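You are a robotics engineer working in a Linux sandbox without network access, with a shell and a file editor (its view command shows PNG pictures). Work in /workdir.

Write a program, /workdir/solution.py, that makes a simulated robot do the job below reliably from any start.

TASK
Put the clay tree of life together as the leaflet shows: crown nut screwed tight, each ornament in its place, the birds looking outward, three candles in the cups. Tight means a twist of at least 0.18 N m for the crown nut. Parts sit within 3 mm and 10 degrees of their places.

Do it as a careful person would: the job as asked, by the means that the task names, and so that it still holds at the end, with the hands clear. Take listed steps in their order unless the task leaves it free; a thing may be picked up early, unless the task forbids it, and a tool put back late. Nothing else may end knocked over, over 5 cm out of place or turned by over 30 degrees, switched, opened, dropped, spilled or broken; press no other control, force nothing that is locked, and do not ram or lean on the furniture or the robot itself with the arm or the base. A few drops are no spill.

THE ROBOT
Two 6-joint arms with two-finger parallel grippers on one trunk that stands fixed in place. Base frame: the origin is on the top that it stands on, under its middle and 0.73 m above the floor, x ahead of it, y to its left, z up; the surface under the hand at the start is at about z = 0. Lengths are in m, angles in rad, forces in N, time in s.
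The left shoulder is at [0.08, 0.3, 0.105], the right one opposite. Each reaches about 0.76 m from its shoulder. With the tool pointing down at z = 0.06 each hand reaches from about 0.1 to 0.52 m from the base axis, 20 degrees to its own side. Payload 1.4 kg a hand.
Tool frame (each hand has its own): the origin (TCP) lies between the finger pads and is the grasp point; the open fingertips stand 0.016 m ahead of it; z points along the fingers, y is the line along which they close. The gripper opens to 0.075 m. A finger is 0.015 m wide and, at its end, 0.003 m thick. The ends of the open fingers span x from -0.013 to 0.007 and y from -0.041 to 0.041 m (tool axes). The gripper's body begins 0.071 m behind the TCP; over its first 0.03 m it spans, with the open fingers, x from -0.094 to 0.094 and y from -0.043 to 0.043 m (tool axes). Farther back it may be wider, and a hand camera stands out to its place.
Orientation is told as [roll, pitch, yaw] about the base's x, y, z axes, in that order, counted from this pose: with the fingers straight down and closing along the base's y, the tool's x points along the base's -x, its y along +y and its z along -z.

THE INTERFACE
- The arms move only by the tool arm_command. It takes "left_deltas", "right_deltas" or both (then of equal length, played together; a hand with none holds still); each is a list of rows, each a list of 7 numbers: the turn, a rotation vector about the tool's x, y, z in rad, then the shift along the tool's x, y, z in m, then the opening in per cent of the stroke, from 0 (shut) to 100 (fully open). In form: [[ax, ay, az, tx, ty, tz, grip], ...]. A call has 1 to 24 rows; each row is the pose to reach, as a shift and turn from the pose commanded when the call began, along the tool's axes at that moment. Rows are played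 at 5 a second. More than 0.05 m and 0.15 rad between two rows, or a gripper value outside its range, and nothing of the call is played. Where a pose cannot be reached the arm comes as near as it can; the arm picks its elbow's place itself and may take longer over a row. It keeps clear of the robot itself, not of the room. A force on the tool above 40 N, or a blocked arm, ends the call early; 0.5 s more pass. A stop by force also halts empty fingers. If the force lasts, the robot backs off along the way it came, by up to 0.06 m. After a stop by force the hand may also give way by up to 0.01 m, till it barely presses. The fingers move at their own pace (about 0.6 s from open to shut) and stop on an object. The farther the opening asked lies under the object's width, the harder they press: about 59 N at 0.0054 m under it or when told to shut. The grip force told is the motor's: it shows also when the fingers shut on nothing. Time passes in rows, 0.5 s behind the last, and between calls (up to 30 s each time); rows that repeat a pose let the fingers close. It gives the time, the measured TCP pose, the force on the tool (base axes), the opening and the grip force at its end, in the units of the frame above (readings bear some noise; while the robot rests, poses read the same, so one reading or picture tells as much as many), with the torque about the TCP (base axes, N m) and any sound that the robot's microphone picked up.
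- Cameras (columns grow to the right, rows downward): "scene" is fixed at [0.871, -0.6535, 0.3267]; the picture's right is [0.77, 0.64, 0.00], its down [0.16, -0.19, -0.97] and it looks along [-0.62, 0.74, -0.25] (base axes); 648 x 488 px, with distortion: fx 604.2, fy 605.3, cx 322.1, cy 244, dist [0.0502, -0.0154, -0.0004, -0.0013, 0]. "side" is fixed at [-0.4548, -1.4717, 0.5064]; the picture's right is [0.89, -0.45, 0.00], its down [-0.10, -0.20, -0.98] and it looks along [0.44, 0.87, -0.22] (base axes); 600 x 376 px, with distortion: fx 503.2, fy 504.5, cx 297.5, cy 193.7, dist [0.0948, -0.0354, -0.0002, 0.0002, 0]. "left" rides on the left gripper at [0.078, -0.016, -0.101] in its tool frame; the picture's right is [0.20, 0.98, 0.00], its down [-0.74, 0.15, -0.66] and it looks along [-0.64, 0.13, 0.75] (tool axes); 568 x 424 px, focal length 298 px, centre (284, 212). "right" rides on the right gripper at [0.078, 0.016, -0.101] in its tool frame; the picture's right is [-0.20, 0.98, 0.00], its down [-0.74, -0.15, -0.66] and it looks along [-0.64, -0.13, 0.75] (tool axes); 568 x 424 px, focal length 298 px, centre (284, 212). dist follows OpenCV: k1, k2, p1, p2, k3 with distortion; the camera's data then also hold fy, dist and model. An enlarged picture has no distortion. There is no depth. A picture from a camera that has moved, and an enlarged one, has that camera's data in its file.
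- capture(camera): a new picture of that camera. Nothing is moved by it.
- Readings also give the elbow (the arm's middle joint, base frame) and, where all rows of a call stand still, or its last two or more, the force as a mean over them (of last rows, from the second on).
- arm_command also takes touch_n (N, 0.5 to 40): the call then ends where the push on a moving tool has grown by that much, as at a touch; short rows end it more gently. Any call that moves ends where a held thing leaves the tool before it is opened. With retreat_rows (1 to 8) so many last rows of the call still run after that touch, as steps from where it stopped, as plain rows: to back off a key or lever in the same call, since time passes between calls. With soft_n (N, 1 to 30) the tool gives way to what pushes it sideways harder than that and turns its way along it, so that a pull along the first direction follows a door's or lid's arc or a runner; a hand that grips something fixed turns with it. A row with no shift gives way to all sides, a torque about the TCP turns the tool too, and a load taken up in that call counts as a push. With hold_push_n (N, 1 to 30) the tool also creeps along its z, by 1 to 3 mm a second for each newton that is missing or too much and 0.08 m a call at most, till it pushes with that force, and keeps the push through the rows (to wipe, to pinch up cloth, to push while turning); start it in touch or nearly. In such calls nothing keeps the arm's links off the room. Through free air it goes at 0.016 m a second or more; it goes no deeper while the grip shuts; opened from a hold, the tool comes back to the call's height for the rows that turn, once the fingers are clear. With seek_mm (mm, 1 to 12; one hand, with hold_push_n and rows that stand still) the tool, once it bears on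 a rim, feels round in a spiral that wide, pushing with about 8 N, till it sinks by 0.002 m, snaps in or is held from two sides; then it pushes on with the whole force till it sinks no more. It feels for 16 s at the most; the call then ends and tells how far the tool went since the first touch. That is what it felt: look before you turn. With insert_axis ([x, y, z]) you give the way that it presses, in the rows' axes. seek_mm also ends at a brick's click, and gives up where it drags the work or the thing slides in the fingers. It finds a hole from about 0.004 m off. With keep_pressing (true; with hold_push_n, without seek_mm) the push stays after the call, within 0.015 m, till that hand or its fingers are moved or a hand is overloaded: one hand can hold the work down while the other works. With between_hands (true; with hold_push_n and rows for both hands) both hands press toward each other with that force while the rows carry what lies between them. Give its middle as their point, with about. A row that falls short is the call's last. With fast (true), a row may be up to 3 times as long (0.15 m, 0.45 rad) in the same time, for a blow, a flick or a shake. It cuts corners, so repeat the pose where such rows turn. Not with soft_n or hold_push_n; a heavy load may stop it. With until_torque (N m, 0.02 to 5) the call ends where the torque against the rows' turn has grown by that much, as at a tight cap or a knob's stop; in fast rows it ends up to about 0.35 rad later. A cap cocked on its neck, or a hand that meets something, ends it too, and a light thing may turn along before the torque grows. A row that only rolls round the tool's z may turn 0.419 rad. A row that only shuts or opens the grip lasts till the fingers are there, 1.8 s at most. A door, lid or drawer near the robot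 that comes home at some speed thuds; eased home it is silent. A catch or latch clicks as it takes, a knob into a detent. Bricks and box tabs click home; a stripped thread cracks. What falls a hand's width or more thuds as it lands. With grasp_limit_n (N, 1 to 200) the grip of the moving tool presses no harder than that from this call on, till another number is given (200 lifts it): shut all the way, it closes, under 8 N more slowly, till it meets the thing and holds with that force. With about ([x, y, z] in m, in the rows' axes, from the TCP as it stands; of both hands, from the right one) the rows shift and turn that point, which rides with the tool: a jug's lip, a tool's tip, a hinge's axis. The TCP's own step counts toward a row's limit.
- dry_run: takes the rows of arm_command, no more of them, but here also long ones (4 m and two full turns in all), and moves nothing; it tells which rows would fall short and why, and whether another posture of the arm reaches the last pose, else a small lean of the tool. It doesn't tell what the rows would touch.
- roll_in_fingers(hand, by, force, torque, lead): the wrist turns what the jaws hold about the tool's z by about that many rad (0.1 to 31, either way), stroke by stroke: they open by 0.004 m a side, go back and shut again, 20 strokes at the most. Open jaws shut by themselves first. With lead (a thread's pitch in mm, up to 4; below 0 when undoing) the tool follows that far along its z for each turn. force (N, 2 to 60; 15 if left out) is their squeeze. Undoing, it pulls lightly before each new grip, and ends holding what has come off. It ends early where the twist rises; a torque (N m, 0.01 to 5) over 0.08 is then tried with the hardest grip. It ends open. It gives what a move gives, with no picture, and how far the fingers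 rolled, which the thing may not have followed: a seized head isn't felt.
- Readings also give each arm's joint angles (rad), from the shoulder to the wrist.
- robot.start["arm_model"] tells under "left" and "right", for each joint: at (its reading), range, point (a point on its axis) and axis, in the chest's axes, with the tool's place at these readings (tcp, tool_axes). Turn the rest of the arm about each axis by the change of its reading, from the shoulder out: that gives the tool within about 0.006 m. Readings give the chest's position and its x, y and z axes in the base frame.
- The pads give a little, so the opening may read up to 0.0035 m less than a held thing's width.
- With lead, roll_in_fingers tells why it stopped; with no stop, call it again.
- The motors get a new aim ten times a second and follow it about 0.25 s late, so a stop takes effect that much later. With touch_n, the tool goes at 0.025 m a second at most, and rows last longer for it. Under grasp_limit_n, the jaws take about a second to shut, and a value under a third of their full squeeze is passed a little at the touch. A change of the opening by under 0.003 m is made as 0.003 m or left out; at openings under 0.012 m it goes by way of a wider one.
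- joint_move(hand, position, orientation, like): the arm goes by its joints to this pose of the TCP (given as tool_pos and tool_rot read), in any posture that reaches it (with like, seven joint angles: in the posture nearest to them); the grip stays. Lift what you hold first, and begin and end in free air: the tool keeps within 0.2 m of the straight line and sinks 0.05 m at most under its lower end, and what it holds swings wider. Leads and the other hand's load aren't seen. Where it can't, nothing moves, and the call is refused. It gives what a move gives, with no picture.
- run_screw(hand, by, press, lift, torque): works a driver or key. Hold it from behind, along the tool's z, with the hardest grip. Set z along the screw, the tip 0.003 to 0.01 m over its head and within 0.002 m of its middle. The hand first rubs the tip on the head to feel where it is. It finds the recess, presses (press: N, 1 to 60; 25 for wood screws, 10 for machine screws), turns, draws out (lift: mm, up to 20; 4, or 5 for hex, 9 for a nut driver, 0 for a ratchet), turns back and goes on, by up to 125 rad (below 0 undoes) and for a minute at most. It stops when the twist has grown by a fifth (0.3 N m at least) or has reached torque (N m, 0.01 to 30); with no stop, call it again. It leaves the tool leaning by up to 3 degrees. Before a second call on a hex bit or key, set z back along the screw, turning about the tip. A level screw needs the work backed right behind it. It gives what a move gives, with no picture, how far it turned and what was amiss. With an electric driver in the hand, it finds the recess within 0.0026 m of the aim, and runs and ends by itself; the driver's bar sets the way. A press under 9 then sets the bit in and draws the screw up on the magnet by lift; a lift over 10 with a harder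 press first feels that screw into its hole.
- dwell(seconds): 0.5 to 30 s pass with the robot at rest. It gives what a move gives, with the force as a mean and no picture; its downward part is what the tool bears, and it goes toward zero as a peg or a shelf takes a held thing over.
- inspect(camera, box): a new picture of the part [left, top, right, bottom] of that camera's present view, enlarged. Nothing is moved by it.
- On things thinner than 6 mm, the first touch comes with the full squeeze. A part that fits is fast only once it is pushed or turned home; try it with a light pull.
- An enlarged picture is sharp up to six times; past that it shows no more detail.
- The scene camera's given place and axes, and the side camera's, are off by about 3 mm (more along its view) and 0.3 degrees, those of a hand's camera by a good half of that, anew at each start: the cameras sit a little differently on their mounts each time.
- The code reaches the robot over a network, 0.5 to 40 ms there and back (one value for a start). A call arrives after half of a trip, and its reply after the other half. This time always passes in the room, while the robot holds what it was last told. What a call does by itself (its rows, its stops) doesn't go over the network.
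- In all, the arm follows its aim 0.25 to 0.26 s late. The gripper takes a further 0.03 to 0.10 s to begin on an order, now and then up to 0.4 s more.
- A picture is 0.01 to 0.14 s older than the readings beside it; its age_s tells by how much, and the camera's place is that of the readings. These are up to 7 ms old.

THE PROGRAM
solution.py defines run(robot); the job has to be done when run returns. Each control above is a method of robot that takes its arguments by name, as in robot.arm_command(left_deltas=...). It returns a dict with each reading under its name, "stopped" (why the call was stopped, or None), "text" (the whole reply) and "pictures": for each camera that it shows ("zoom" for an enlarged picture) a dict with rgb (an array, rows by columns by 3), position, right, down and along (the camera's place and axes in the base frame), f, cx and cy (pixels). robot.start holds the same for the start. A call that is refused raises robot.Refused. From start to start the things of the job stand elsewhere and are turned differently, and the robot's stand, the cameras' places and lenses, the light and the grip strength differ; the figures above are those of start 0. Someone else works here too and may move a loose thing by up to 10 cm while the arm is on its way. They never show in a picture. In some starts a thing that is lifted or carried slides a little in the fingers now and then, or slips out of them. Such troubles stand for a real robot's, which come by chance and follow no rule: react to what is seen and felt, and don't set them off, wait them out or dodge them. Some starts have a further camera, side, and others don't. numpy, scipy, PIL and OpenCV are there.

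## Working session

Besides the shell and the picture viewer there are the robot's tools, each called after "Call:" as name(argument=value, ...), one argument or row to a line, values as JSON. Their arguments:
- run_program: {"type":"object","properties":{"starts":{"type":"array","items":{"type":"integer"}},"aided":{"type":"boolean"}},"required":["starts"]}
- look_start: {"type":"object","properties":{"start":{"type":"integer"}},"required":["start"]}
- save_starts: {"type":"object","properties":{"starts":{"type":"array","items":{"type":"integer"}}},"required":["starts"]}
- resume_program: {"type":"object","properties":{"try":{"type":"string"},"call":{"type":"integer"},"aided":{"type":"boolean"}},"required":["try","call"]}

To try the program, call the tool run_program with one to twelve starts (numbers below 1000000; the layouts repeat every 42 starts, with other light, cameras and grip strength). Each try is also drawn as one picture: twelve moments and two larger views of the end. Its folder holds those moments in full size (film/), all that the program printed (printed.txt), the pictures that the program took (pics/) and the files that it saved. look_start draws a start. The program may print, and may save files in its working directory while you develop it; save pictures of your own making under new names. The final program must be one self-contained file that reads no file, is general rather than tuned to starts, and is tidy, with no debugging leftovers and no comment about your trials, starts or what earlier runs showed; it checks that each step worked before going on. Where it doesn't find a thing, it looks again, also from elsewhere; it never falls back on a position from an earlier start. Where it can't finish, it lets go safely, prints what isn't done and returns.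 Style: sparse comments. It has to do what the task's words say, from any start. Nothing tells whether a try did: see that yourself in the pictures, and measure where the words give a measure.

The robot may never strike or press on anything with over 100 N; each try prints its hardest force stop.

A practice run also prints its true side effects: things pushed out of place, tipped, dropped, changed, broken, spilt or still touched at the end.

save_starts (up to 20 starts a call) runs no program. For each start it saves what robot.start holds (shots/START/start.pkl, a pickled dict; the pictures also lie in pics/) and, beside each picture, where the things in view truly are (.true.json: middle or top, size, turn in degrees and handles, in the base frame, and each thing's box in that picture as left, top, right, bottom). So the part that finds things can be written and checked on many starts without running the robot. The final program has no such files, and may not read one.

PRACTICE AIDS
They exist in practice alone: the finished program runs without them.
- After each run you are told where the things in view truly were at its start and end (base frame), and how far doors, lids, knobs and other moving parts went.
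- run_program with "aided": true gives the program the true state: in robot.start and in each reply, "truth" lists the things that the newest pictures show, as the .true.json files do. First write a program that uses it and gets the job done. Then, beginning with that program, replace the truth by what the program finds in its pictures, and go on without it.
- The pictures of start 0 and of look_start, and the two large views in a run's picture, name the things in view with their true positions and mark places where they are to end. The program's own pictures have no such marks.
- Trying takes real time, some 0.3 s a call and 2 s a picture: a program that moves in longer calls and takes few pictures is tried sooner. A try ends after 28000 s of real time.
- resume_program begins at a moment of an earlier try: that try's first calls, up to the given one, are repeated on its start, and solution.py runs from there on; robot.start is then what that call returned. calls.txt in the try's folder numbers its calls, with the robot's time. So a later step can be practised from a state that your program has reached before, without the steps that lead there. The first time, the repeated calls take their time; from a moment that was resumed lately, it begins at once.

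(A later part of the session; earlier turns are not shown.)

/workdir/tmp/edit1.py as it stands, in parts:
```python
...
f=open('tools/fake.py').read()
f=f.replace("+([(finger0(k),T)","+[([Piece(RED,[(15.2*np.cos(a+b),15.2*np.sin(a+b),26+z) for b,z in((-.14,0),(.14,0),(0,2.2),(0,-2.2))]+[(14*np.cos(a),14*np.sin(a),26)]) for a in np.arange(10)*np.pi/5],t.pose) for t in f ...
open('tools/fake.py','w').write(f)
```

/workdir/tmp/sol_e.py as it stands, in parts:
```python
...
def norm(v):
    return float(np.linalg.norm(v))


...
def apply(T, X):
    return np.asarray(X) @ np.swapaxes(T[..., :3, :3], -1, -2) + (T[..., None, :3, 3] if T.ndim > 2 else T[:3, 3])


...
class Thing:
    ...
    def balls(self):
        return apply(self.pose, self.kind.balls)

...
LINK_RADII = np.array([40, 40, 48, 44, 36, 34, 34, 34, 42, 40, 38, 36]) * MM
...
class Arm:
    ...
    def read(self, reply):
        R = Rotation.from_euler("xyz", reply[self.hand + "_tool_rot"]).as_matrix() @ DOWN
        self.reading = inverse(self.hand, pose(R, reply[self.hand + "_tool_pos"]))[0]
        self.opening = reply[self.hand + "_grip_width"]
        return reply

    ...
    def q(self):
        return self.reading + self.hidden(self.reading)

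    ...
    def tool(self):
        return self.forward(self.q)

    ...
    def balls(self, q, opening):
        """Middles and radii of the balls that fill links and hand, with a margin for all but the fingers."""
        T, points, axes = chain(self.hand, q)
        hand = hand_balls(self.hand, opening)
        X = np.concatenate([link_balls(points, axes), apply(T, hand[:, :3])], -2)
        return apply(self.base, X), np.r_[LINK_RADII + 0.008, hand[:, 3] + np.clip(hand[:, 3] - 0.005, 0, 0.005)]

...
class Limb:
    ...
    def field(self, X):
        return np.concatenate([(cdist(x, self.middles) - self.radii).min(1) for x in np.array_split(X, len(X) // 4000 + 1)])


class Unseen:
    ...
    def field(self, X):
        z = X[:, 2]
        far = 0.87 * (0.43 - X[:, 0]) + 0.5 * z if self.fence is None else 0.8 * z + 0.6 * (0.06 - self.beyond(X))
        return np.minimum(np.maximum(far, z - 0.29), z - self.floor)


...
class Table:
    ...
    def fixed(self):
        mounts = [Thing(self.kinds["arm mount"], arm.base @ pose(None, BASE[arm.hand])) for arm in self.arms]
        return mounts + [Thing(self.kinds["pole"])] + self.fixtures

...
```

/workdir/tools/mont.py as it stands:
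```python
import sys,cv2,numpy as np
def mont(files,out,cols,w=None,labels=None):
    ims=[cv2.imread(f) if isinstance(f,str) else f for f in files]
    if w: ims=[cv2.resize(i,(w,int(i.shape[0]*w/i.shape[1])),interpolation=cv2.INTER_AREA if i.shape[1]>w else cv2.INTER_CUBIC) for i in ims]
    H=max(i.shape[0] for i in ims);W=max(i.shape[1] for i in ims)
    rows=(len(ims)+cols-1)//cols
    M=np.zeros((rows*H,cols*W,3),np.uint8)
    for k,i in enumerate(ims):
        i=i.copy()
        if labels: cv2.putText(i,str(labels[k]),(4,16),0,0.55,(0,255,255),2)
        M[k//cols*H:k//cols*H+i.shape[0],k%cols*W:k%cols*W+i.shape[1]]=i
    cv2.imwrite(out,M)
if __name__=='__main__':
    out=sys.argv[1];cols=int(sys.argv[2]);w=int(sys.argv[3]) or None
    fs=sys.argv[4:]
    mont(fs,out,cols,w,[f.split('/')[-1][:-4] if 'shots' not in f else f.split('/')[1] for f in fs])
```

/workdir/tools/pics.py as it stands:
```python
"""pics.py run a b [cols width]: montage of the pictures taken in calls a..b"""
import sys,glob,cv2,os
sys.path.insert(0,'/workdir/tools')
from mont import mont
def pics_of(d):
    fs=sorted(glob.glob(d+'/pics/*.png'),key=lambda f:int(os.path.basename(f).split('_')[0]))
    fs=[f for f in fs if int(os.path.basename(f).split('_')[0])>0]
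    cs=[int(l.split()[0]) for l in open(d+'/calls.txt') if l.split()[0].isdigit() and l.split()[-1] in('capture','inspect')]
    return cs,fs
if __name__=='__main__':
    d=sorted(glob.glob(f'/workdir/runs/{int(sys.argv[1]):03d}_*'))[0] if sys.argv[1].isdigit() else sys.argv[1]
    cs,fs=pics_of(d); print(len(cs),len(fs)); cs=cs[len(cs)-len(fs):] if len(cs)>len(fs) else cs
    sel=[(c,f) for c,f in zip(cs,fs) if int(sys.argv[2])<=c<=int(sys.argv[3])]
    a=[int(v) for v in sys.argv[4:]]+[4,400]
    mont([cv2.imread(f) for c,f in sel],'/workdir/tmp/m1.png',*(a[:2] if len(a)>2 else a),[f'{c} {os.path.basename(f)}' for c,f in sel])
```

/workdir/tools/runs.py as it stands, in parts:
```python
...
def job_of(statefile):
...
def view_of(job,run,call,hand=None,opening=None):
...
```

```bash
cd /workdir; cat src/c_vision.py
```

```text
# ---------------------------------------------------------------- pictures

# Typical (red - green, green - blue) of each colour, as shares of the brightest channel.
TINTS = {BLUE: [(-0.1, -0.5), (-0.06, -0.28), (0.1, -0.25)], PINK: [(0.72, -0.28), (0.42, -0.2), (0.75, -0.13)],
         GREEN: [(-0.5, 0.52), (-0.28, 0.3), (-0.22, 0.52)], RED: [(0.73, 0.04), (0.48, 0.03), (0.73, 0.09)],
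         ORANGE: [(0.62, 0.25), (0.5, 0.24)], YELLOW: [(0.05, 0.65), (0.02, 0.5), (0.2, 0.52), (0.35, 0.48), (0.48, 0.42)],
         TEAL: [(-0.58, -0.03), (-0.33, 0.0)], PURPLE: [(0.37, -0.54), (0.36, -0.38)],
         WOOD: [(0.32, 0.25), (0.22, 0.29), (0.1, 0.28), (0.25, 0.17)], GREY: [(0, 0), (0.1, 0.1), (-0.12, 0.08), (0.17, 0.03)]}


def tint_table():
    """For each hue and saturation, how far it belongs to each colour."""
    grid = np.stack(np.meshgrid(*[np.linspace(-1, 1, 129)] * 2, indexing="ij"), -1)
    far = np.stack([((grid[..., None, :] - np.array(TINTS[c])) ** 2).sum(-1).min(-1) for c in sorted(TINTS)], -1)
    like = np.exp(-(far - far.min(-1, keepdims=True)) / 0.008)
    return (like / like.sum(-1, keepdims=True)).astype(np.float32)


def likeness_table():
    """How well one colour may pass for another in shade or glare; the last row is for no colour."""
    table = np.diag(np.arange(METAL + 2) < WOOD).astype(float)
    for a, b, share in ((ORANGE, YELLOW, 0.5), (ORANGE, RED, 0.5), (PINK, RED, 0.5), (GREEN, TEAL, 0.3), (BLUE, PURPLE, 0.3)):
        table[a, b] = table[b, a] = share
    return table


TINT_TABLE, ALIKE = tint_table(), likeness_table()


def tint(rgb, wood=(255, 1.0)):
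    """Indices into the tint table. Bright orange pales to the colour of wood, but stays redder than wood as bright."""
    top = rgb.max(-1) + 3
    red, yellow = ((rgb[..., k] - rgb[..., k + 1]) / top for k in (0, 1))
    pale = (top > wood[0]) & (red > wood[1] + 0.055 - 0.001 * (top - wood[0])) & (red < 0.56) & (np.abs(yellow - 0.28) < 0.14)
    return tuple((64 * np.where(pale, orange, v) + 64.5).astype(int) for v, orange in zip((red, yellow), TINTS[ORANGE][0]))


def wood_tone(rgb):
    """The usual brightness of the wood in a picture, and its redness at that brightness."""
    wood = rgb[TINT_TABLE[tint(rgb)][..., WOOD] > 0.5]
    if len(wood) < 200:
        return 255, 1.0
    level = np.sort(wood[:, 0])[len(wood) // 2]
    wood = wood[np.abs(wood[:, 0] - level) < 8]
    return max(level, 170), max(np.percentile(1 - wood[:, 1] / wood[:, 0], 80), 0.11)


def membership(rgb, colour, wood):
    """How far pixels (floats) are of this colour, from 0 to 1."""
    a, b = tint(rgb, wood)
    share = TINT_TABLE[a, b, np.minimum(colour, GREY)]
    return np.where(colour == DARK, np.clip((95 - rgb.max(-1)) / 30, 0, 1) * TINT_TABLE[a, b, WOOD:].sum(-1), share)


class View:
    """A picture with its camera. Slack is how far (m) things may show off their true places."""
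    hands = []

    def __init__(self, picture):
        self.rgb = np.asarray(picture["rgb"], np.float32)
        self.wood = wood_tone(self.rgb[::6, ::6])
        axes = np.array([picture[k] for k in ("right", "down", "along")]).T
        self.pose, self.slack = pose(Rotation.from_matrix(axes).as_matrix(), picture["position"]), 5e-5
        self.f = float(picture["f"])
        self.centre = np.array([picture["cx"], picture["cy"]], float)
        self.size = np.array(self.rgb.shape[1::-1])

    def pixels(self, X):
        """Where points of the camera's frame show."""
        return self.centre + self.f * X[..., :2] / np.maximum(X[..., 2:], 1e-3)

    def project(self, X):
        return self.pixels(apply(inv(self.pose), X))

    def rays(self, uv):
        return np.concatenate([(uv - self.centre) / self.f, np.ones(uv.shape[:-1] + (1,))], -1)

    def direction(self, uv):
        return unit(self.rays(uv) @ self.pose[:3, :3].T)

    def scale(self, X):
        """Pixels to the metre at a point."""
        return self.f / max(apply(inv(self.pose), X)[2], 0.06)

    def holds(self, uv, border=2):
        return ((uv > border) & (uv < self.size - border)).all(-1)

    def sample(self, uv):
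        at = (uv - 0.5).astype(np.float32)
        return cv2.remap(self.rgb, at[..., 0], at[..., 1], cv2.INTER_LINEAR, borderMode=cv2.BORDER_REPLICATE)


class Outline:
    """One piece as a camera sees it."""

    def __init__(self, view, piece, T):
        X = apply(T, piece.points)
        self.colour = piece.colour
        self.whole = X[:, 2].min() > 0.01
        uv = view.pixels(X)
        self.low, self.high = uv.min(0), uv.max(0)
        self.shown = X[:, 2].max() > 0.01 and (self.high > 0).all() and (self.low < view.size).all()
        if self.shown:
            order = cv2.convexHull(uv.astype(np.float32), returnPoints=False)[:, 0]
            self.corners, self.polygon = X[order], uv[order]
            normals = piece.planes[:, :3] @ T[:3, :3].T
            offset = piece.planes[:, 3] - normals @ T[:3, 3]
            nearness = -normals / np.where(offset == 0, 1e-9, offset)[:, None]
            self.front, self.back = nearness[offset > 0].T, nearness[offset <= 0].T
            self.shown = self.front.size > 0

    def samples(self, step):
        edges = np.roll(self.polygon, -1, 0) - self.polygon
        length = np.linalg.norm(edges, axis=1)
        ends = np.cumsum(length)
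        at = np.arange(step / 2, ends[-1], step)
        k = np.searchsorted(ends, at)
        part = 1 - (ends[k] - at) / length[k]
        X = self.corners[k] + part[:, None] * (self.corners[(k + 1) % len(ends)] - self.corners[k])
        return X, edges[k, ::-1] * [1, -1] / length[k, None]


def outlines(view, shape, T):
    T = inv(view.pose) @ T
    return [o for o in (Outline(view, piece, T) for piece in shape) if o.shown]


def first_hit(view, shown, uv):
    """Which of the outlines each pixel shows, or -1."""
    rays = view.rays(uv)
    nearest, who = np.zeros(len(uv)), np.full(len(uv), -1)
    for k, o in enumerate(shown):
        i = np.flatnonzero(((uv >= o.low) & (uv <= o.high)).all(1))
        if len(i):
            w = (rays[i] @ o.front).min(1)
            hit = (w > nearest[i]) & (w > (rays[i] @ o.back).max(1))
            nearest[i[hit]], who[i[hit]] = w[hit], k
    return who


def contour(view, shape, T, others, step):
    """Points of the shape's visible colour borders: place in the camera's frame, outward normal, both colours."""
    own = outlines(view, shape, T)
    parts = [(*o.samples(step), k) for k, o in enumerate(own) if o.whole]
    if not parts:
        return np.zeros((0, 3)), np.zeros((0, 2)), np.zeros(0, int), np.zeros(0, int)
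    X, n = np.vstack([p[0] for p in parts]), np.vstack([p[1] for p in parts])
    owner = np.concatenate([np.full(len(p[0]), p[2]) for p in parts])
    keep = view.holds(view.pixels(X), 4)
    X, n, owner = X[keep], n[keep], owner[keep]
    uv = view.pixels(X)
    shown = own + others
    colours = np.array([o.colour for o in shown] + [-1])
    inner, outer, beyond = first_hit(view, shown, np.vstack([uv - 0.3 * n, uv + 0.7 * n, uv + 3 * n])).reshape(3, -1)
    keep = (inner == owner) & (colours[outer] != colours[owner]) & (colours[beyond] == colours[outer])
    return X[keep], n[keep], colours[owner[keep]], colours[outer[keep]]


def find_borders(view, uv, n, inside, outside, reach):
    """How far along each normal the border truly lies, and how clear it is (0 to 1)."""
    stride = max(1.0, reach / 14)
    half = int(np.ceil(reach / stride)) + 4
    t = np.arange(-half, half + 1) * stride
    rgb = view.sample(uv[:, None] + t[:, None] * n[:, None])
    own = membership(rgb, inside[:, None], view.wood)
    known = (outside >= 0) & (outside < WOOD) & (inside >= GREY)
    own[known] = 1 - membership(rgb[known], outside[known, None], view.wood)
    sums = np.cumsum(own, 1)
    drop = (2 * sums[:, 3:-3] - sums[:, :-6] - sums[:, 6:]) / 3
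    mids = t[3:-3] + stride / 2
    change = np.linalg.norm(rgb[:, 5:-1] + rgb[:, 4:-2] - rgb[:, 3:-3] - rgb[:, 2:-4], axis=2) / 2
    metal = inside == METAL
    drop[metal] = np.minimum(change[metal] / 60, 0.7) * (reach <= 6)
    k = np.argmax(drop * (1 - 0.4 * (mids / t[-1]) ** 2), 1)
    rows = np.arange(len(uv))
    at, clear = mids[k], drop[rows, k]
    if stride == 1:
        fine = np.arange(-3.5, 3.6, 0.5)
        rgb = view.sample(uv[:, None] + (at[:, None] + fine)[..., None] * n[:, None])
        slope = ((rgb[:, 2:] - rgb[:, :-2]) ** 2).sum(2) ** 0.5
        j = 1 + np.argmax((slope * np.exp(-(fine[1:-1] / 3) ** 2))[:, 1:-1], 1)
        a, b, c = slope[rows, j - 1], slope[rows, j], slope[rows, j + 1]
        at = at + fine[j + 1] + 0.5 * np.clip((c - a) / np.maximum(4 * b - 2 * a - 2 * c, 1e-6), -1, 1)
    return at, np.clip(clear, 0, 1)


def information(turns, shifts, R=np.eye(3), lever=np.zeros(3)):
    """Weights of a belief with these spreads (rad, m) along the axes R; lever leads from its pivot to the thing's middle."""
    A = block_diag(R.T, R.T)
    A[3:, :3] = R.T @ np.cross(lever, np.eye(3)).T
    A /= np.r_[np.broadcast_to(turns, 3), np.broadcast_to(shifts, 3)][:, None]
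    return A.T @ A


class Fit:
    """A shape's pose, refined until its borders lie on those of the pictures.
    Each view may also slip sideways by its slack, and show all borders a little too far out or in."""

    def __init__(self, views, kind, T, belief, others, reaches):
        self.pose, self.slips = T, np.zeros((len(views), 3))
        self.weights, self.score = belief, 0.0
        hidden = [view.hands + [o for s, P in others for o in outlines(view, s, P)] for view in views]
        prior = block_diag(belief, *(np.diag(1 / np.square([v.slack, v.slack, 1.5e-4])) for v in views))
        for reach in reaches:
            matches = [m for k, view in enumerate(views) for m in self.match(k, view, kind, hidden[k], reach)]
            if not matches:
                return
            for _ in range(4):
                c = apply(self.pose, kind.centre)
                J, r, clear, noise, wide = (np.concatenate(v) for v in zip(*[self.errors(c, *m) for m in matches]))
                w = clear ** 2 * (clear > 0.25) / (1 + (r / wide) ** 2) ** 2 / noise ** 2
                off = np.r_[gap(T, self.pose)[:3], c - apply(T, kind.centre), self.slips.ravel()]
                spread = inv(J.T @ (J * w[:, None]) + prior)
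                step = -spread @ (J.T @ (w * r) + prior @ off)
                self.pose, self.slips = nudged(self.pose, step[:6], c), self.slips + step[6:].reshape(-1, 3)
        self.weights = inv(spread[:6, :6])
        self.score = float(np.sum((clear > 0.3) * np.exp(-(r / wide) ** 2)) / (len(r) + 8))

    def match(self, k, view, kind, hidden, reach):
        scale = view.scale(apply(self.pose, kind.centre))
        X, n, inside, outside = contour(view, kind.shape, self.pose, hidden, np.clip(scale * kind.radius / 30, 2, 6))
        if len(X) < 8:
            return []
        reach = max(reach * MM * scale, 2.5)
        uv = view.pixels(X) + scale * self.slips[k, :2]
        at, clear = find_borders(view, uv, n, inside, outside, reach)
        slip = np.zeros((len(X), self.slips.size))
        slip[:, 3 * k:3 * k + 3] = scale * np.c_[n, np.ones(len(X))]
        return [(view, apply(inv(self.pose) @ view.pose, X), n, slip, (uv * n).sum(1) + at, clear, reach)]

    def errors(self, c, view, local, n, slip, goal, clear, reach):
        P = apply(self.pose, local)
        X = apply(inv(view.pose), P)
        g = np.c_[n, -(n * X[:, :2]).sum(1) / X[:, 2]] * (view.f / X[:, 2:]) @ view.pose[:3, :3].T
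        r = (view.pixels(X) * n).sum(1) + slip @ self.slips.ravel() - goal
        one = np.ones(len(r))
        return np.c_[np.cross(P - c, g), g, slip], r, clear, one * max(1.5, reach / 3), one * max(1.5, reach / 2)


# ---------------------------------------------------------------- finding things

def painted(view, items, shrink, border=0):
    """The colour that each pixel of a shrunk picture from above should have, or -1; items are shapes with poses."""
    canvas = np.full(view.size[::-1] // shrink + 2 * border, -1, np.int16)
    to_camera = inv(view.pose)
    for piece, X in sorted(((p, apply(T, p.points)) for shape, T in items for p in shape), key=lambda p: p[1][:, 2].max()):
        X = apply(to_camera, X)
        if X[:, 2].min() > 0.01:
            corners = cv2.convexHull(np.round((view.pixels(X) / shrink + border - 0.5) * 8).astype(np.int32))
            cv2.fillConvexPoly(canvas, corners, int(piece.colour), shift=3)
    return canvas


def grown(mask, radius):
    return cv2.distanceTransform((~mask).astype(np.uint8), cv2.DIST_L2, 3) <= radius


class Patch:
    """Coloured pixels that hang together in a shrunk picture."""

    def __init__(self, view, shrink, colours, covered, mask):
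        self.view, self.shrink, self.colours, self.covered, self.mask = view, shrink, colours, covered, mask
        self.pixels = (np.argwhere(mask)[:, ::-1] + 0.5) * shrink
        self.middle = self.pixels.mean(0)
        self.point = meet([view], [self.middle], 0.018)
        self.area = len(self.pixels) * (shrink / view.scale(self.point)) ** 2

    def might_be(self, kind):
        share = ALIKE[kind.colour, self.colours[self.mask]].mean()
        return share > 0.25 and 0.18 < self.area / kind.area < 3.5

    def match(self, kind, T, slip=None):
        """How well a kind in this pose covers the patch, and where its middle then shows.
        It is shifted by the slip (m) if one is given, else onto the patch."""
        canvas, middle = painted(self.view, [(kind.shape, T)], self.shrink, 40), apply(T, kind.centre)
        v, u = np.nonzero(canvas >= 0)
        own, u, v = canvas[v, u], u - 40, v - 40
        shift = np.zeros(2) if slip is None else slip * self.view.scale(middle) / self.shrink
        for again in range(3 * (slip is None), -1, -1):
            x, y = u + round(shift[0]), v + round(shift[1])
            i = np.flatnonzero((x >= 0) & (y >= 0) & (x < self.mask.shape[1]) & (y < self.mask.shape[0]))
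            inside = self.mask[y[i], x[i]].sum()
            i = i[~self.covered[y[i], x[i]] & (own[i] < WOOD)]
            if again and len(i):
                shift = self.middle / self.shrink - 0.5 - [u[i].mean(), v[i].mean()]
        score = ALIKE[own[i], self.colours[y[i], x[i]]].sum() / max(len(i) + len(self.pixels) - inside, 0.6 * len(u), 1)
        return score, self.view.project(middle) + shift * self.shrink


def find_patches(view, known, screens, shrink, scale):
    """The patches that neither known things explain nor screens cover, the largest first.
    A motley patch may be two things, so each of its main colours counts as a patch too."""
    size = view.size // shrink
    rgb = view.rgb[shrink // 2::shrink, shrink // 2::shrink][:size[1], :size[0]]
    colours = np.where(rgb.max(-1) > 28, TINT_TABLE[tint(rgb, view.wood)].argmax(-1), GREY)
    reach, expected = scale * MM / shrink, painted(view, known, shrink)
    covered = grown(painted(view, screens, shrink) >= 0, 2 * reach)
    for colour in range(WOOD):
        covered |= grown(ALIKE[expected, colour] >= 0.5, 7 * reach) & (colours == colour)
    spare = (colours < WOOD) & ~covered
    spare &= grown(~grown(~spare, max(reach, 1)), 2 * reach + 1)
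    count, labels = cv2.connectedComponents(grown(spare, 1.5 * reach).astype(np.uint8))
    found = []
    for mask in (spare & (labels == k) for k in range(1, count)):
        shares = np.bincount(colours[mask], minlength=WOOD) / max(mask.sum(), 1)
        parts = [mask & (colours == c) for c in range(WOOD) if 0.2 < shares[c] < 0.75]
        found += [Patch(view, shrink, colours, covered | mask & ~part, part) for part in [mask] + parts if part.sum() > 12]
    return sorted((p for p in found if p.area > 1e-4), key=lambda p: -p.area)


def meet(views, pixels, height):
    """The point nearest to the pixels' rays; the height only settles what they leave open."""
    A, b = 0.01 * np.outer(EZ, EZ), 0.01 * height * EZ
    for view, uv in zip(views, pixels):
        across = np.eye(3) - np.outer(view.direction(uv), view.direction(uv))
        A, b = A + across, b + across @ view.pose[:3, 3]
    return np.linalg.solve(A + 1e-9 * np.eye(3), b)


def hovers(points, others):
    low = np.r_[points[np.argmin(points[:, 2])] - 0.008 * EZ, 1]
    return low[2] > 0 and not any((piece.planes @ inv(T) @ low).max() < 0.008 for shape, T in others for piece in shape)


def recognise(patches, kinds, others):
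    """The kind and pose that best explain patches of one thing in one or more views, after their score."""
    views, guesses, best = [p.view for p in patches], [], (0.0, None, None)
    for kind in kinds:
        for rest in kind.attitudes:
            height = apply(rest, kind.centre)[2]
            T = shifted(rest, meet(views, [p.middle for p in patches], height) - height * EZ)
            scores, pixels = zip(*[p.match(kind, T) for p in patches])
            T = shifted(T, meet(views, pixels, height) - apply(T, kind.centre))
            guesses.append((np.mean(scores) + 0.02 * (rest[2, 2] > 0.99), kind, T))
    tried = []
    for _, kind, T in sorted(guesses, key=lambda g: -g[0]):
        if len(tried) < 4 and not any(k is kind and kind.apart(T, other) < 0.5 for k, other in tried):
            tried.append((kind, T))
            belief = information([0.1, 0.1, 0.3], [0.01, 0.01, 0.001 if len(views) == 1 else 0.01])
            fit = Fit(views, kind, T, belief, others, (12, 8, 5, 3, 2, 1) if kind.radius > 0.05 else (5, 3, 2, 1))
            score = 0.65 * np.mean([p.match(kind, fit.pose, s[:2])[0] for p, s in zip(patches, fit.slips)]) + 0.35 * fit.score
            score += 0.03 * (fit.pose[2, 2] > 0.95) - 0.27 * hovers(apply(fit.pose, kind.points), others)
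            best = max(best, (score, kind, fit.pose), key=lambda b: b[0])
    return best


def find_disc(view):
    """Where on the table a picture shows the foot's blue ring round its pink middle, after how clearly it does."""
    spots = np.mgrid[0.04:0.64:0.008, -0.64:0.56:0.008, 0:1].reshape(3, -1).T
    shares = {colour: membership(view.rgb, np.array(colour), view.wood) for colour in (BLUE, PINK)}
    scores = 0.0
    for colour, r, z, weight in ((PINK, 30, 22, 0.3), (BLUE, 48, 18, 0.35), (BLUE, 66, 16, 0.35), (BLUE, 90, 16, -0.4)):
        uv = view.project(spots[:, None] + np.c_[disc(0, 0, r, 20), np.full(20, z)] * MM)
        at = np.clip(uv, 0, view.size - 1).astype(int)
        scores = scores + weight * (shares[colour][at[..., 1], at[..., 0]] * view.holds(uv)).mean(1)
    return scores.max(), spots[np.argmax(scores)]


def find_board(views, masks, corners, places):
    """Where a pale board with these corners stands; places are tried first, masks tell where the hand shows."""
    share = np.linspace(0.08, 0.92, 7)[:, None, None]
    sides = np.roll(corners, -1, 0) - corners
    rim = (corners + share * sides).reshape(-1, 3)
    outward = np.tile(unit(np.roll(sides, 1, 0)), (len(share), 1))

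    def scores(poses, offset):
        total, count = 0.0, 0.3
        X = apply(poses, np.vstack([rim - offset * outward, rim + offset * outward]))
        for view, mask in zip(views, masks):
            local = apply(inv(view.pose), X)
            uv = view.pixels(local)
            at = np.clip(uv, 0, view.size - 1).astype(int)
            seen = view.holds(uv) & (local[..., 2] > 0.1) & (local[..., 2] < 0.7) & ~mask[at[..., 1], at[..., 0]]
            inner, outer = np.split(view.rgb.min(-1)[at[..., 1], at[..., 0]], 2, axis=1)
            seen = np.logical_and(*np.split(seen, 2, axis=1))
            total, count = total + seen * np.clip(7 * (inner - outer) / (inner + outer + 1), -1, 1), count + seen
        return (total / count).mean(1)

    best = places[np.argmax(scores(places, 0.008))]
    for step, offset in ((0.003, 0.005), (0.001, 0.003)):
        x = np.array(list(itertools.product(range(-4, 5), repeat=3))) * step
        poses = pose(spin(2, 4 * x[:, 2]) @ best[:3, :3], best[:3, 3] + x * [1, 1, 0])
        found = scores(poses, offset)
        best = poses[np.argmax(found)]
    return found.max(), best
```

```bash
cd /workdir; ls runs/029_start55 | head -5; ls runs/029_start55/*.png runs/029_start76/*.png | head; grep -n "STOP" runs/029_start55/log.txt; sed -n '/^SCREW/,/^FILL/p' runs/029_start44/log.txt | grep -v "follow_crown\|anchored" | tail -50 | cut -c1-170; cat tools/world.py; cat tools/lay.py
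```

```text
calls.txt
d0001_spot_foot_foot_0.75.jpg
d0002_learn_foot_0.81.jpg
d0003_learn_foot_0.80.jpg
d0004_learn_foot_0.83.jpg
runs/029_start55/film.png
runs/029_start76/film.png
325:   !! STOP 358 stopped in row 2 (right hand): the force on the tool passed its limit at 53 N (the readings are from after the stop) (hand on the robot's body); the commanded pose is now the measured one
877:   !! STOP 790 stopped in row 4 (right hand): the force on the tool changed by as much as was asked; the commanded pose now lies on the row's line, as far along as the tool got
975:   !! STOP 903 stopped in row 4 (right hand): the force on the tool changed by as much as was asked; the commanded pose now lies on the row's line, as far along as the tool got
    dots 0.1 0.4 tree -87.8 [310.7  18. ]
    swivel -80 off [ 0.7 -0.2  2.5] F [-1.6, -2.9, 3.6] T [-0.05, 0.04, 0.04] z 160.5
    dots 0.105 -11.8 tree -87.9 [311.   17.9]
    swivel -91 off [ 0.7 -0.1  2.8] F [-2.7, -3.2, 3.4] T [-0.03, -0.01, 0.06] z 160.9
    dots 0.103 12.7 tree -87.9 [311.   18.3]
    swivel -102 off [ 1.1 -0.   2.8] F [-0.7, -2.6, 0.0] T [0.02, -0.09, 0.04] z 160.9
    dots 0.105 0.3 tree -87.5 [311.1  18.2]
    swivel -114 off [ 1.5 -0.6  2.7] F [-1.9, -1.5, 2.1] T [-0.06, -0.06, 0.06] z 160.8
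    dots 0.095 -10.9 tree -87.8 [311.7  18.2]
    swivel -125 off [0.9 0.  2.8] F [0.4, -2.4, 2.7] T [-0.13, 0.18, 0.08] z 160.8
    dots 0.103 13.5 tree -87.9 [311.4  18.7]
       thread_left crown nut 2 0.58 deg [ 2.   1.7 -0. ] mm [ 1.9 -0.7 -0.5] d309 c731
    thread left 0.27 [call 731 t 1127 real 1645]
    pinch 30.0 -> 28.5 57.9
    dots 0.125 16.0 tree -87.5 [312.   17.3]
    swivel -11 off [-1.4  2.1  5.2] F [1.0, -1.4, 4.2] T [0.12, 0.0, 0.02] z 162.8
    dots 0.128 6.1 tree -87.4 [310.3  18. ]
    swivel -23 off [-0.7  1.8  4.7] F [-1.1, -2.0, 6.6] T [-0.06, -0.14, 0.05] z 162.3
    dots 0.111 -4.8 tree -88.0 [310.6  16.5]
    swivel -34 off [0.2 1.1 5.1] F [0.5, 0.0, 3.2] T [-0.1, -0.04, 0.02] z 162.6
    dots 0.109 -15.1 tree -87.9 [310.7  16.7]
    swivel -45 off [0.2 1.3 5. ] F [-0.3, -1.8, 5.5] T [-0.13, 0.03, 0.09] z 162.5
    dots 0.107 8.3 tree -87.9 [310.5  17.9]
    swivel -57 off [1.  0.9 4.9] F [-1.1, -1.1, 4.5] T [0.01, -0.15, 0.05] z 162.5
    dots 0.1 -3.5 tree -87.7 [310.9  18. ]
    swivel -68 off [1.3 1.1 4.4] F [-1.9, -1.5, 3.1] T [-0.17, -0.05, 0.04] z 162.0
    dots 0.106 -14.5 tree -87.7 [311.1  18.1]
    swivel -80 off [1.4 0.7 4.3] F [-1.8, -3.1, 4.1] T [-0.01, 0.1, 0.07] z 161.9
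    dots 0.111 8.8 tree -87.7 [310.8  18.4]
    swivel -91 off [2.  0.4 4.5] F [-3.3, -4.4, 5.6] T [0.09, 0.0, 0.06] z 162.1
    dots 0.109 -2.5 tree -87.8 [311.1  18.3]
    swivel -102 off [ 2.2 -0.   4.5] F [-1.0, -2.8, 2.9] T [-0.12, 0.09, 0.08] z 162.0
    dots 0.105 -14.4 tree -87.5 [311.   18.3]
    swivel -114 off [ 2.8 -0.5  4.3] F [-0.1, -2.4, 3.7] T [-0.03, 0.08, 0.12] z 161.9
    dots 0.104 10.9 tree -87.9 [311.5  18.2]
    swivel -125 off [ 2.5 -0.5  4.3] F [-0.9, -1.4, 3.8] T [-0.06, 0.13, 0.15] z 161.9
    dots 0.103 -0.1 tree -88.1 [311.3  19. ]
       thread_left crown nut 2 0.55 deg [ 1.7  1.5 -0. ] mm [ 2.1 -0.8 -0.3] d325 c761
    thread left 0.0 [call 761 t 1158 real 1743]
    pinch 30.0 -> 28.9 58.1
    dots 0.118 -0.1 tree -87.7 [311.6  17.9]
    swivel -11 off [-1.4 -0.   5.5] F [1.5, -3.5, 6.5] T [0.01, -0.12, 0.18] z 162.8
    dots 0.114 -7.2 tree -87.8 [310.3  18.8]
    swivel -23 off [-1.4  1.6  5. ] F [0.0, -3.3, 6.2] T [0.14, -0.26, 0.16] z 162.2
    dots 0.101 -10.9 tree -88.9 [310.2  17.9]
    swivel -34 off [-2.   4.3  4.9] F [0.6, -2.2, 7.2] T [-0.28, 0.11, 0.42] z 162.2
    dots 0.101 -15.9 tree -93.3 [308.7  19.9]
    swivel -45 off [-2.   6.2  5. ] F [0.4, -1.0, 2.8] T [0.02, -0.1, 0.44] z 162.3
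    dots 0.109 17.0 tree -100.5 [308.7  23.6]
FILL teal bird [call 775 t 1172 real 1784]
# truth -> things (needs dev.py loaded)
from lay import truth
LEAF=pickle.load(open('/workdir/tmp/leaflets.pkl','rb')); LEAF[0]=(np.array([0.54,0,0]),1)
class NoRobot:
    def __init__(s,start): s.start=start
    def capture(s,camera): return s.start
def start_of(s): return pickle.load(open(f'/workdir/shots/{s}/start.pkl','rb'))
import json,glob,pickle,numpy as np
def truth(s):
    T={}
    for f in glob.glob(f'/workdir/shots/{s}/pics/*.true.json'):
        for t in json.load(open(f))['things']:
            T[(t['name'],tuple(t['centre']))]=t
    return [T[k] for k in sorted(T)]
if __name__=='__main__':
  for s in range(42):
    T=truth(s)
    f=[t for t in T if t['name']=='tree foot'][0]
    b=[t for t in T if t['name']=='long bough'][0]
    odd=[(t['name'],t['centre'],t['tilt']) for t in T if (t['name']=='clay bird')!=(t['tilt']!=0) or (t['name']=='clay bird' and t['tilt']!=90) or t['foot_top_z'][0]>0.002]
    print(s,'foot',f['centre'][:2],f['yaw'],'LB',b['centre'][:2],b['yaw'],odd, set(tuple(t['size']) for t in T if t['name'] in('tree foot','long bough')))
```

```bash
cd /workdir; sed -n '356,359p' runs/029_start55/calls.txt | cut -c1-600; grep -n "^35[6-9]" runs/029_start55/calls.txt | cut -c1-400; ls runs/029_start55 | grep -v "^d0\|^state"; ls worlds shots | head -80 | tr '\n' ' '
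```

```text
356 510.0 s arm_command
357 511.2 s arm_command
358 512.3 s arm_command
359 513.0 s arm_command
356:356 510.0 s arm_command
357:357 511.2 s arm_command
358:358 512.3 s arm_command
359:359 513.0 s arm_command
calls.txt
film
film.png
log.txt
pics
printed.txt
solution.py
shots: 0 1 10 11 12 13 14 15 16 17 18 19 2 20 21 22 23 24 25 26 27 28 29 3 30 31 32 33 34 35 36 37 38 39 4 40 41 5 6 7 8 9 ls: cannot access 'worlds': No such file or directory
```

```bash
cd /workdir; sed -n 315,335p runs/029_start55/log.txt | cut -c1-220; cat > tmp/t1.py <<'E'
exec(open('tools/dev.py').read()); exec(open('tools/runs.py').read())
job=job_of('runs/029_start55/state_0350_fill_bead.pkl')
cs,fs=pics_of('runs/029_start55'); cs=cs[len(cs)-len(fs):]
print([(c,f[-14:]) for c,f in zip(cs,fs) if 348<c<366])
for c in [c for c in cs if 350<c<360]:
    v=view_of(job,'runs/029_start55',c,1); a=job.arms[1]; print(c,a.q,a.tool[:3,3])
for t in job.things+job.fixtures: print(t.kind.name,t.centre)
print(job.unseen.kind.fence)
E
python tmp/t1.py
```

```text
       fit_load orange flower 2 0.74 deg [ 0.5  0.  -0. ] mm [-0.6  0.8 -0.5] d146 c345
    bear -1.0 off [-0.3 -0.8  0.6] tilt 0.1 F [0.0, -0.6, 1.4] w 29.6
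       follow_host long bough 2 0.7 deg [0.1 0.1 0.1] mm [-0.2  0.3 -0. ]  c350
       anchored long bough 1 0.78 deg [-0.1 -0.1  0. ] mm [0.  0.3 1.1]  c350
       anchored long bough 1 0.66 deg [ 0.1  0.  -0.1] mm [-2.7 -0.6 -0.1]  c350
       sits orange flower 2 0.68 deg [-0.5  0.1 -0. ] mm [0.5 0.1 0.1] d148 c350
FILL bead [call 350 t 497 real 580]
  carry bead [  78.4 -570.2   18. ] tilt 0 right cost 1.74 w 34.0 in part 40 on table 40 -> bead [289.  169.4  76.3] [call 350 t 497 real 580]
       locate bead 1 0.84 deg [-0.5  0.  -0. ] mm [ 0.8 -0.6  0. ] d150 c353
       locate bead 2 0.82 deg [ 0.1 -0.1  0. ] mm [0.6 0.4 0. ] d151 c355
   !! STOP 358 stopped in row 2 (right hand): the force on the tool passed its limit at 53 N (the readings are from after the stop) (hand on the robot's body); the commanded pose is now the measured one
  !! TROUBLE Trouble the arm was stopped ['carry', 'take', '__enter__', 'hand_at', 'follow_up'] [call 358 t 512 real 591]
RECOVER bead [call 360 t 515 real 592]
    find_foot [call 364 t 521 real 596]
      disc 0.78 [296. 168.   0.]
      disc 0.77 [280. 168.   0.]
       spot_foot foot 1 0.67 deg [ 0.1 -0.  -0.1] mm [ 0.2 -0.2 -0.2] d152 c369
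FILL bead [call 369 t 529 real 608]
  carry bead [  79.9 -570.4   18. ] tilt 0 right cost 1.92 w 34.0 in part 40 on table 40 -> bead [289.  169.4  76.3] [call 369 t 529 real 608]
       locate bead 1 0.82 deg [-0.5 -0.  -0. ] mm [-2.1 -0.3  0.2] d153 c372
       locate bead 2 0.81 deg [0.2 0.  0. ] mm [ 1.5  0.3 -0.2] d154 c374
[(349, 's/389_zoom.png'), (350, 's/390_zoom.png'), (353, 's/394_zoom.png'), (355, 's/396_zoom.png')]
353 [-1.56 -0.58  2.62  0.42  0.1   0.16] [ 0.07 -0.54  0.05]
355 [-1.54 -0.48  2.65  0.3   0.1   0.14] [ 0.08 -0.55  0.04]
foot [0.29 0.17 0.07]
candle [ 0.41 -0.49  0.03]
candle [ 0.42 -0.21  0.03]
short bough [ 0.48 -0.47  0.02]
long bough [0.29 0.17 0.08]
crown nut [ 0.48 -0.23  0.02]
yellow bird [ 0.38 -0.07  0.01]
teal bird [0.37 0.02 0.01]
pomegranate [0.25 0.21 0.04]
orange flower [0.29 0.08 0.09]
bead [ 0.08 -0.57  0.02]
candle [ 0.2  -0.62  0.03]
cactus [0.33 0.13 0.05]
pomegranate [0.25 0.13 0.04]
cactus [0.33 0.21 0.05]
pink flower [0.29 0.26 0.09]
leaflet [ 0.63 -0.28  0.13]
pin rack [ 0.29 -0.04  0.01]
candle rack [ 0.3  -0.56  0.01]
[[ 0.37 -0.93 -0.72]
 [-0.   -1.   -0.65]
 [ 1.    0.   -0.73]
 [ 0.67  0.74 -0.44]
 [-0.25 -0.97 -0.56]
 [-0.99  0.16 -0.06]
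 [-0.98  0.21 -0.07]
 [ 0.52  0.86 -0.39]
 [-0.98 -0.19 -0.06]
 [-0.98 -0.2  -0.06]
 [-0.98 -0.22 -0.06]
 [-0.04  1.   -0.4 ]
 [ 0.    1.   -0.4 ]
 [-0.91 -0.42 -0.18]
 [-0.97 -0.23 -0.07]
 [-0.81 -0.59 -0.29]
 [-0.34 -0.94 -0.53]
 [-0.35 -0.94 -0.53]
 [-0.52 -0.85 -0.46]
 [-0.68 -0.73 -0.38]]
```

View /workdir/runs/029_start55/film.png

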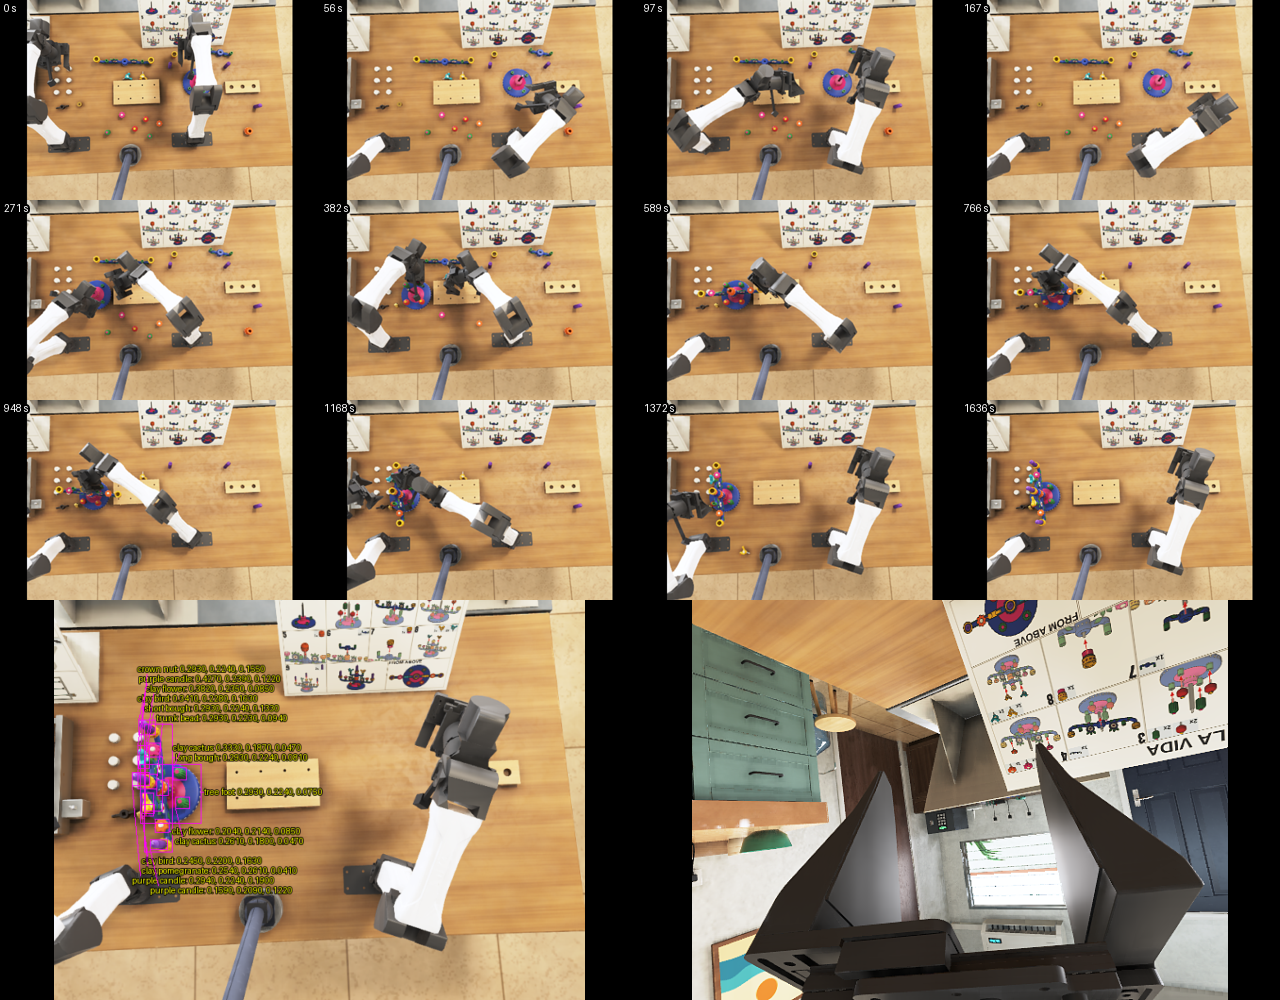

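```bash
cd /workdir; sed -n 335,345p runs/029_start55/log.txt | cut -c1-220; cat > tmp/t1.py <<'E'
exec(open('tools/dev.py').read()); exec(open('tools/runs.py').read())
np.set_printoptions(precision=3)
job=job_of('runs/029_start55/state_0350_fill_bead.pkl')
cs,fs=pics_of('runs/029_start55'); cs=cs[len(cs)-len(fs):]
for c in [c for c in cs if 350<c<360 or 370<c<381]:
    v=view_of(job,'runs/029_start55',c,1); a=job.arms[1]; print(c,a.q,a.tool[:3,3],a.reading,fs[cs.index(c)])
    X,r=a.balls(a.q[None],0.049)
    for t in job.fixed()[1:2]:
        d=t.kind.field(apply(inv(t.pose),X[0]))-r; i=np.argsort(d)[:4]; print('  mount',i,d[i],X[0][i])
    body = slice(len(LINK_RADII) - 2, len(LINK_RADII) + 19)
    own=(np.linalg.norm(X[:, body, None] - X[:, None, :3], axis=-1) - r[body, None] - r[:3]); print('  own',own.min())
print(job.arms[1].flaws, job.arms[1].base)
E
python tmp/t1.py; ls runs/029_start55/film
```

```text
       locate bead 2 0.81 deg [0.2 0.  0. ] mm [ 1.5  0.3 -0.2] d154 c374
       locate bead 2 0.74 deg [-0.2  0.1 -0. ] mm [-1.  -0.4  0.6] d155 c377
    pinch 34.0 -> 33.7 20.6
    bear 25.0 off [ 0.8 -0.7  0.6] tilt 0.4 F [0.1, -0.6, -1.3] w 33.7
       fit_load bead 1 0.59 deg [ 7.9  0.1 -0. ] mm [-0.1 -3.6 -3.1] d156 c382
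    insert [call 382 t 548 real 625]
    post 1 [ -47.5 -123.3   68.5] own [ -47.5 -123.3   68.5] [call 384 t 555 real 633]
       follow_host foot 1 0.72 deg [0.  0.  0.3] mm [ 0.5 -0.7  0. ]  c385
       anchored foot 1 0.71 deg [0. 0. 0.] mm [ 0.6 -0.5 -0. ]  c385
       fit_load bead 1 0.83 deg [ 0.4 -1.1 -0. ] mm [0.  0.9 0.2] d157 c385
    bear 76.2 off [-0.3 -1.9 -1.9] tilt 0.7 F [1.5, 1.7, 0.2] w 33.7
353 [-1.557 -0.581  2.62   0.419  0.104  0.158] [ 0.072 -0.538  0.054] [-1.555 -0.585  2.614  0.377  0.1    0.185] runs/029_start55/pics/394_zoom.png
  mount [ 0 16 15 10] [0.026 0.029 0.062 0.069] [[ 0.054 -0.24   0.225]
 [ 0.061 -0.407  0.086]
 [ 0.06  -0.428  0.108]
 [ 0.058 -0.467  0.21 ]]
  own 0.13375039053805682
355 [-1.542 -0.476  2.645  0.297  0.095  0.143] [ 0.075 -0.55   0.035] [-1.541 -0.48   2.639  0.255  0.091  0.17 ] runs/029_start55/pics/396_zoom.png
  mount [ 0 16 15  9] [0.032 0.039 0.073 0.073] [[ 0.054 -0.253  0.233]
 [ 0.065 -0.42   0.069]
 [ 0.063 -0.441  0.091]
 [ 0.06  -0.458  0.221]]
  own 0.1376338323360543
372 [-1.504 -0.618  2.61   0.454  0.012  0.049] [ 0.073 -0.534  0.061] [-1.503 -0.621  2.604  0.412  0.007  0.076] runs/029_start55/pics/414_zoom.png
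  mount [ 0 16 15 14] [0.025 0.025 0.057 0.069] [[ 0.051 -0.236  0.222]
 [ 0.075 -0.403  0.092]
 [ 0.071 -0.424  0.115]
 [ 0.07  -0.436  0.124]]
  own 0.132763476112696
374 [-1.506 -0.499  2.642  0.303  0.021  0.05 ] [ 0.076 -0.551  0.041] [-1.504 -0.504  2.636  0.261  0.016  0.077] runs/029_start55/pics/416_zoom.png
  mount [ 0 16 15  9] [0.031 0.041 0.074 0.077] [[ 0.052 -0.25   0.231]
 [ 0.077 -0.42   0.072]
 [ 0.073 -0.441  0.095]
 [ 0.065 -0.455  0.225]]
  own 0.13768290229255364
377 [-1.498 -0.398  2.659  0.189  0.005  0.037] [ 0.077 -0.563  0.024] [-1.496 -0.403  2.654  0.147  0.001  0.064] runs/029_start55/pics/419_zoom.png
  mount [16  0  9  1] [0.033 0.036 0.068 0.079] [[ 0.079 -0.431  0.056]
 [ 0.052 -0.263  0.237]
 [ 0.067 -0.468  0.209]
 [ 0.05  -0.241  0.291]]
  own 0.14126823840941782
[-0.001  0.003 -0.001  0.034  0.005 -0.027 -0.     0.001  0.001  0.01   0.013  0.012 -0.     0.002  0.    -0.     0.     0.001  0.001 -0.017 -0.001 -0.001  0.001 -0.001] [[ 1.     0.001 -0.017 -0.001]
 [-0.001  1.    -0.001  0.001]
 [ 0.017  0.001  1.    -0.002]
 [ 0.     0.     0.     1.   ]]
00_0s.png
01_56s.png
02_97s.png
03_167s.png
04_271s.png
05_382s.png
06_589s.png
07_766s.png
08_948s.png
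09_1168s.png
10_1372s.png
11_1636s.png
```

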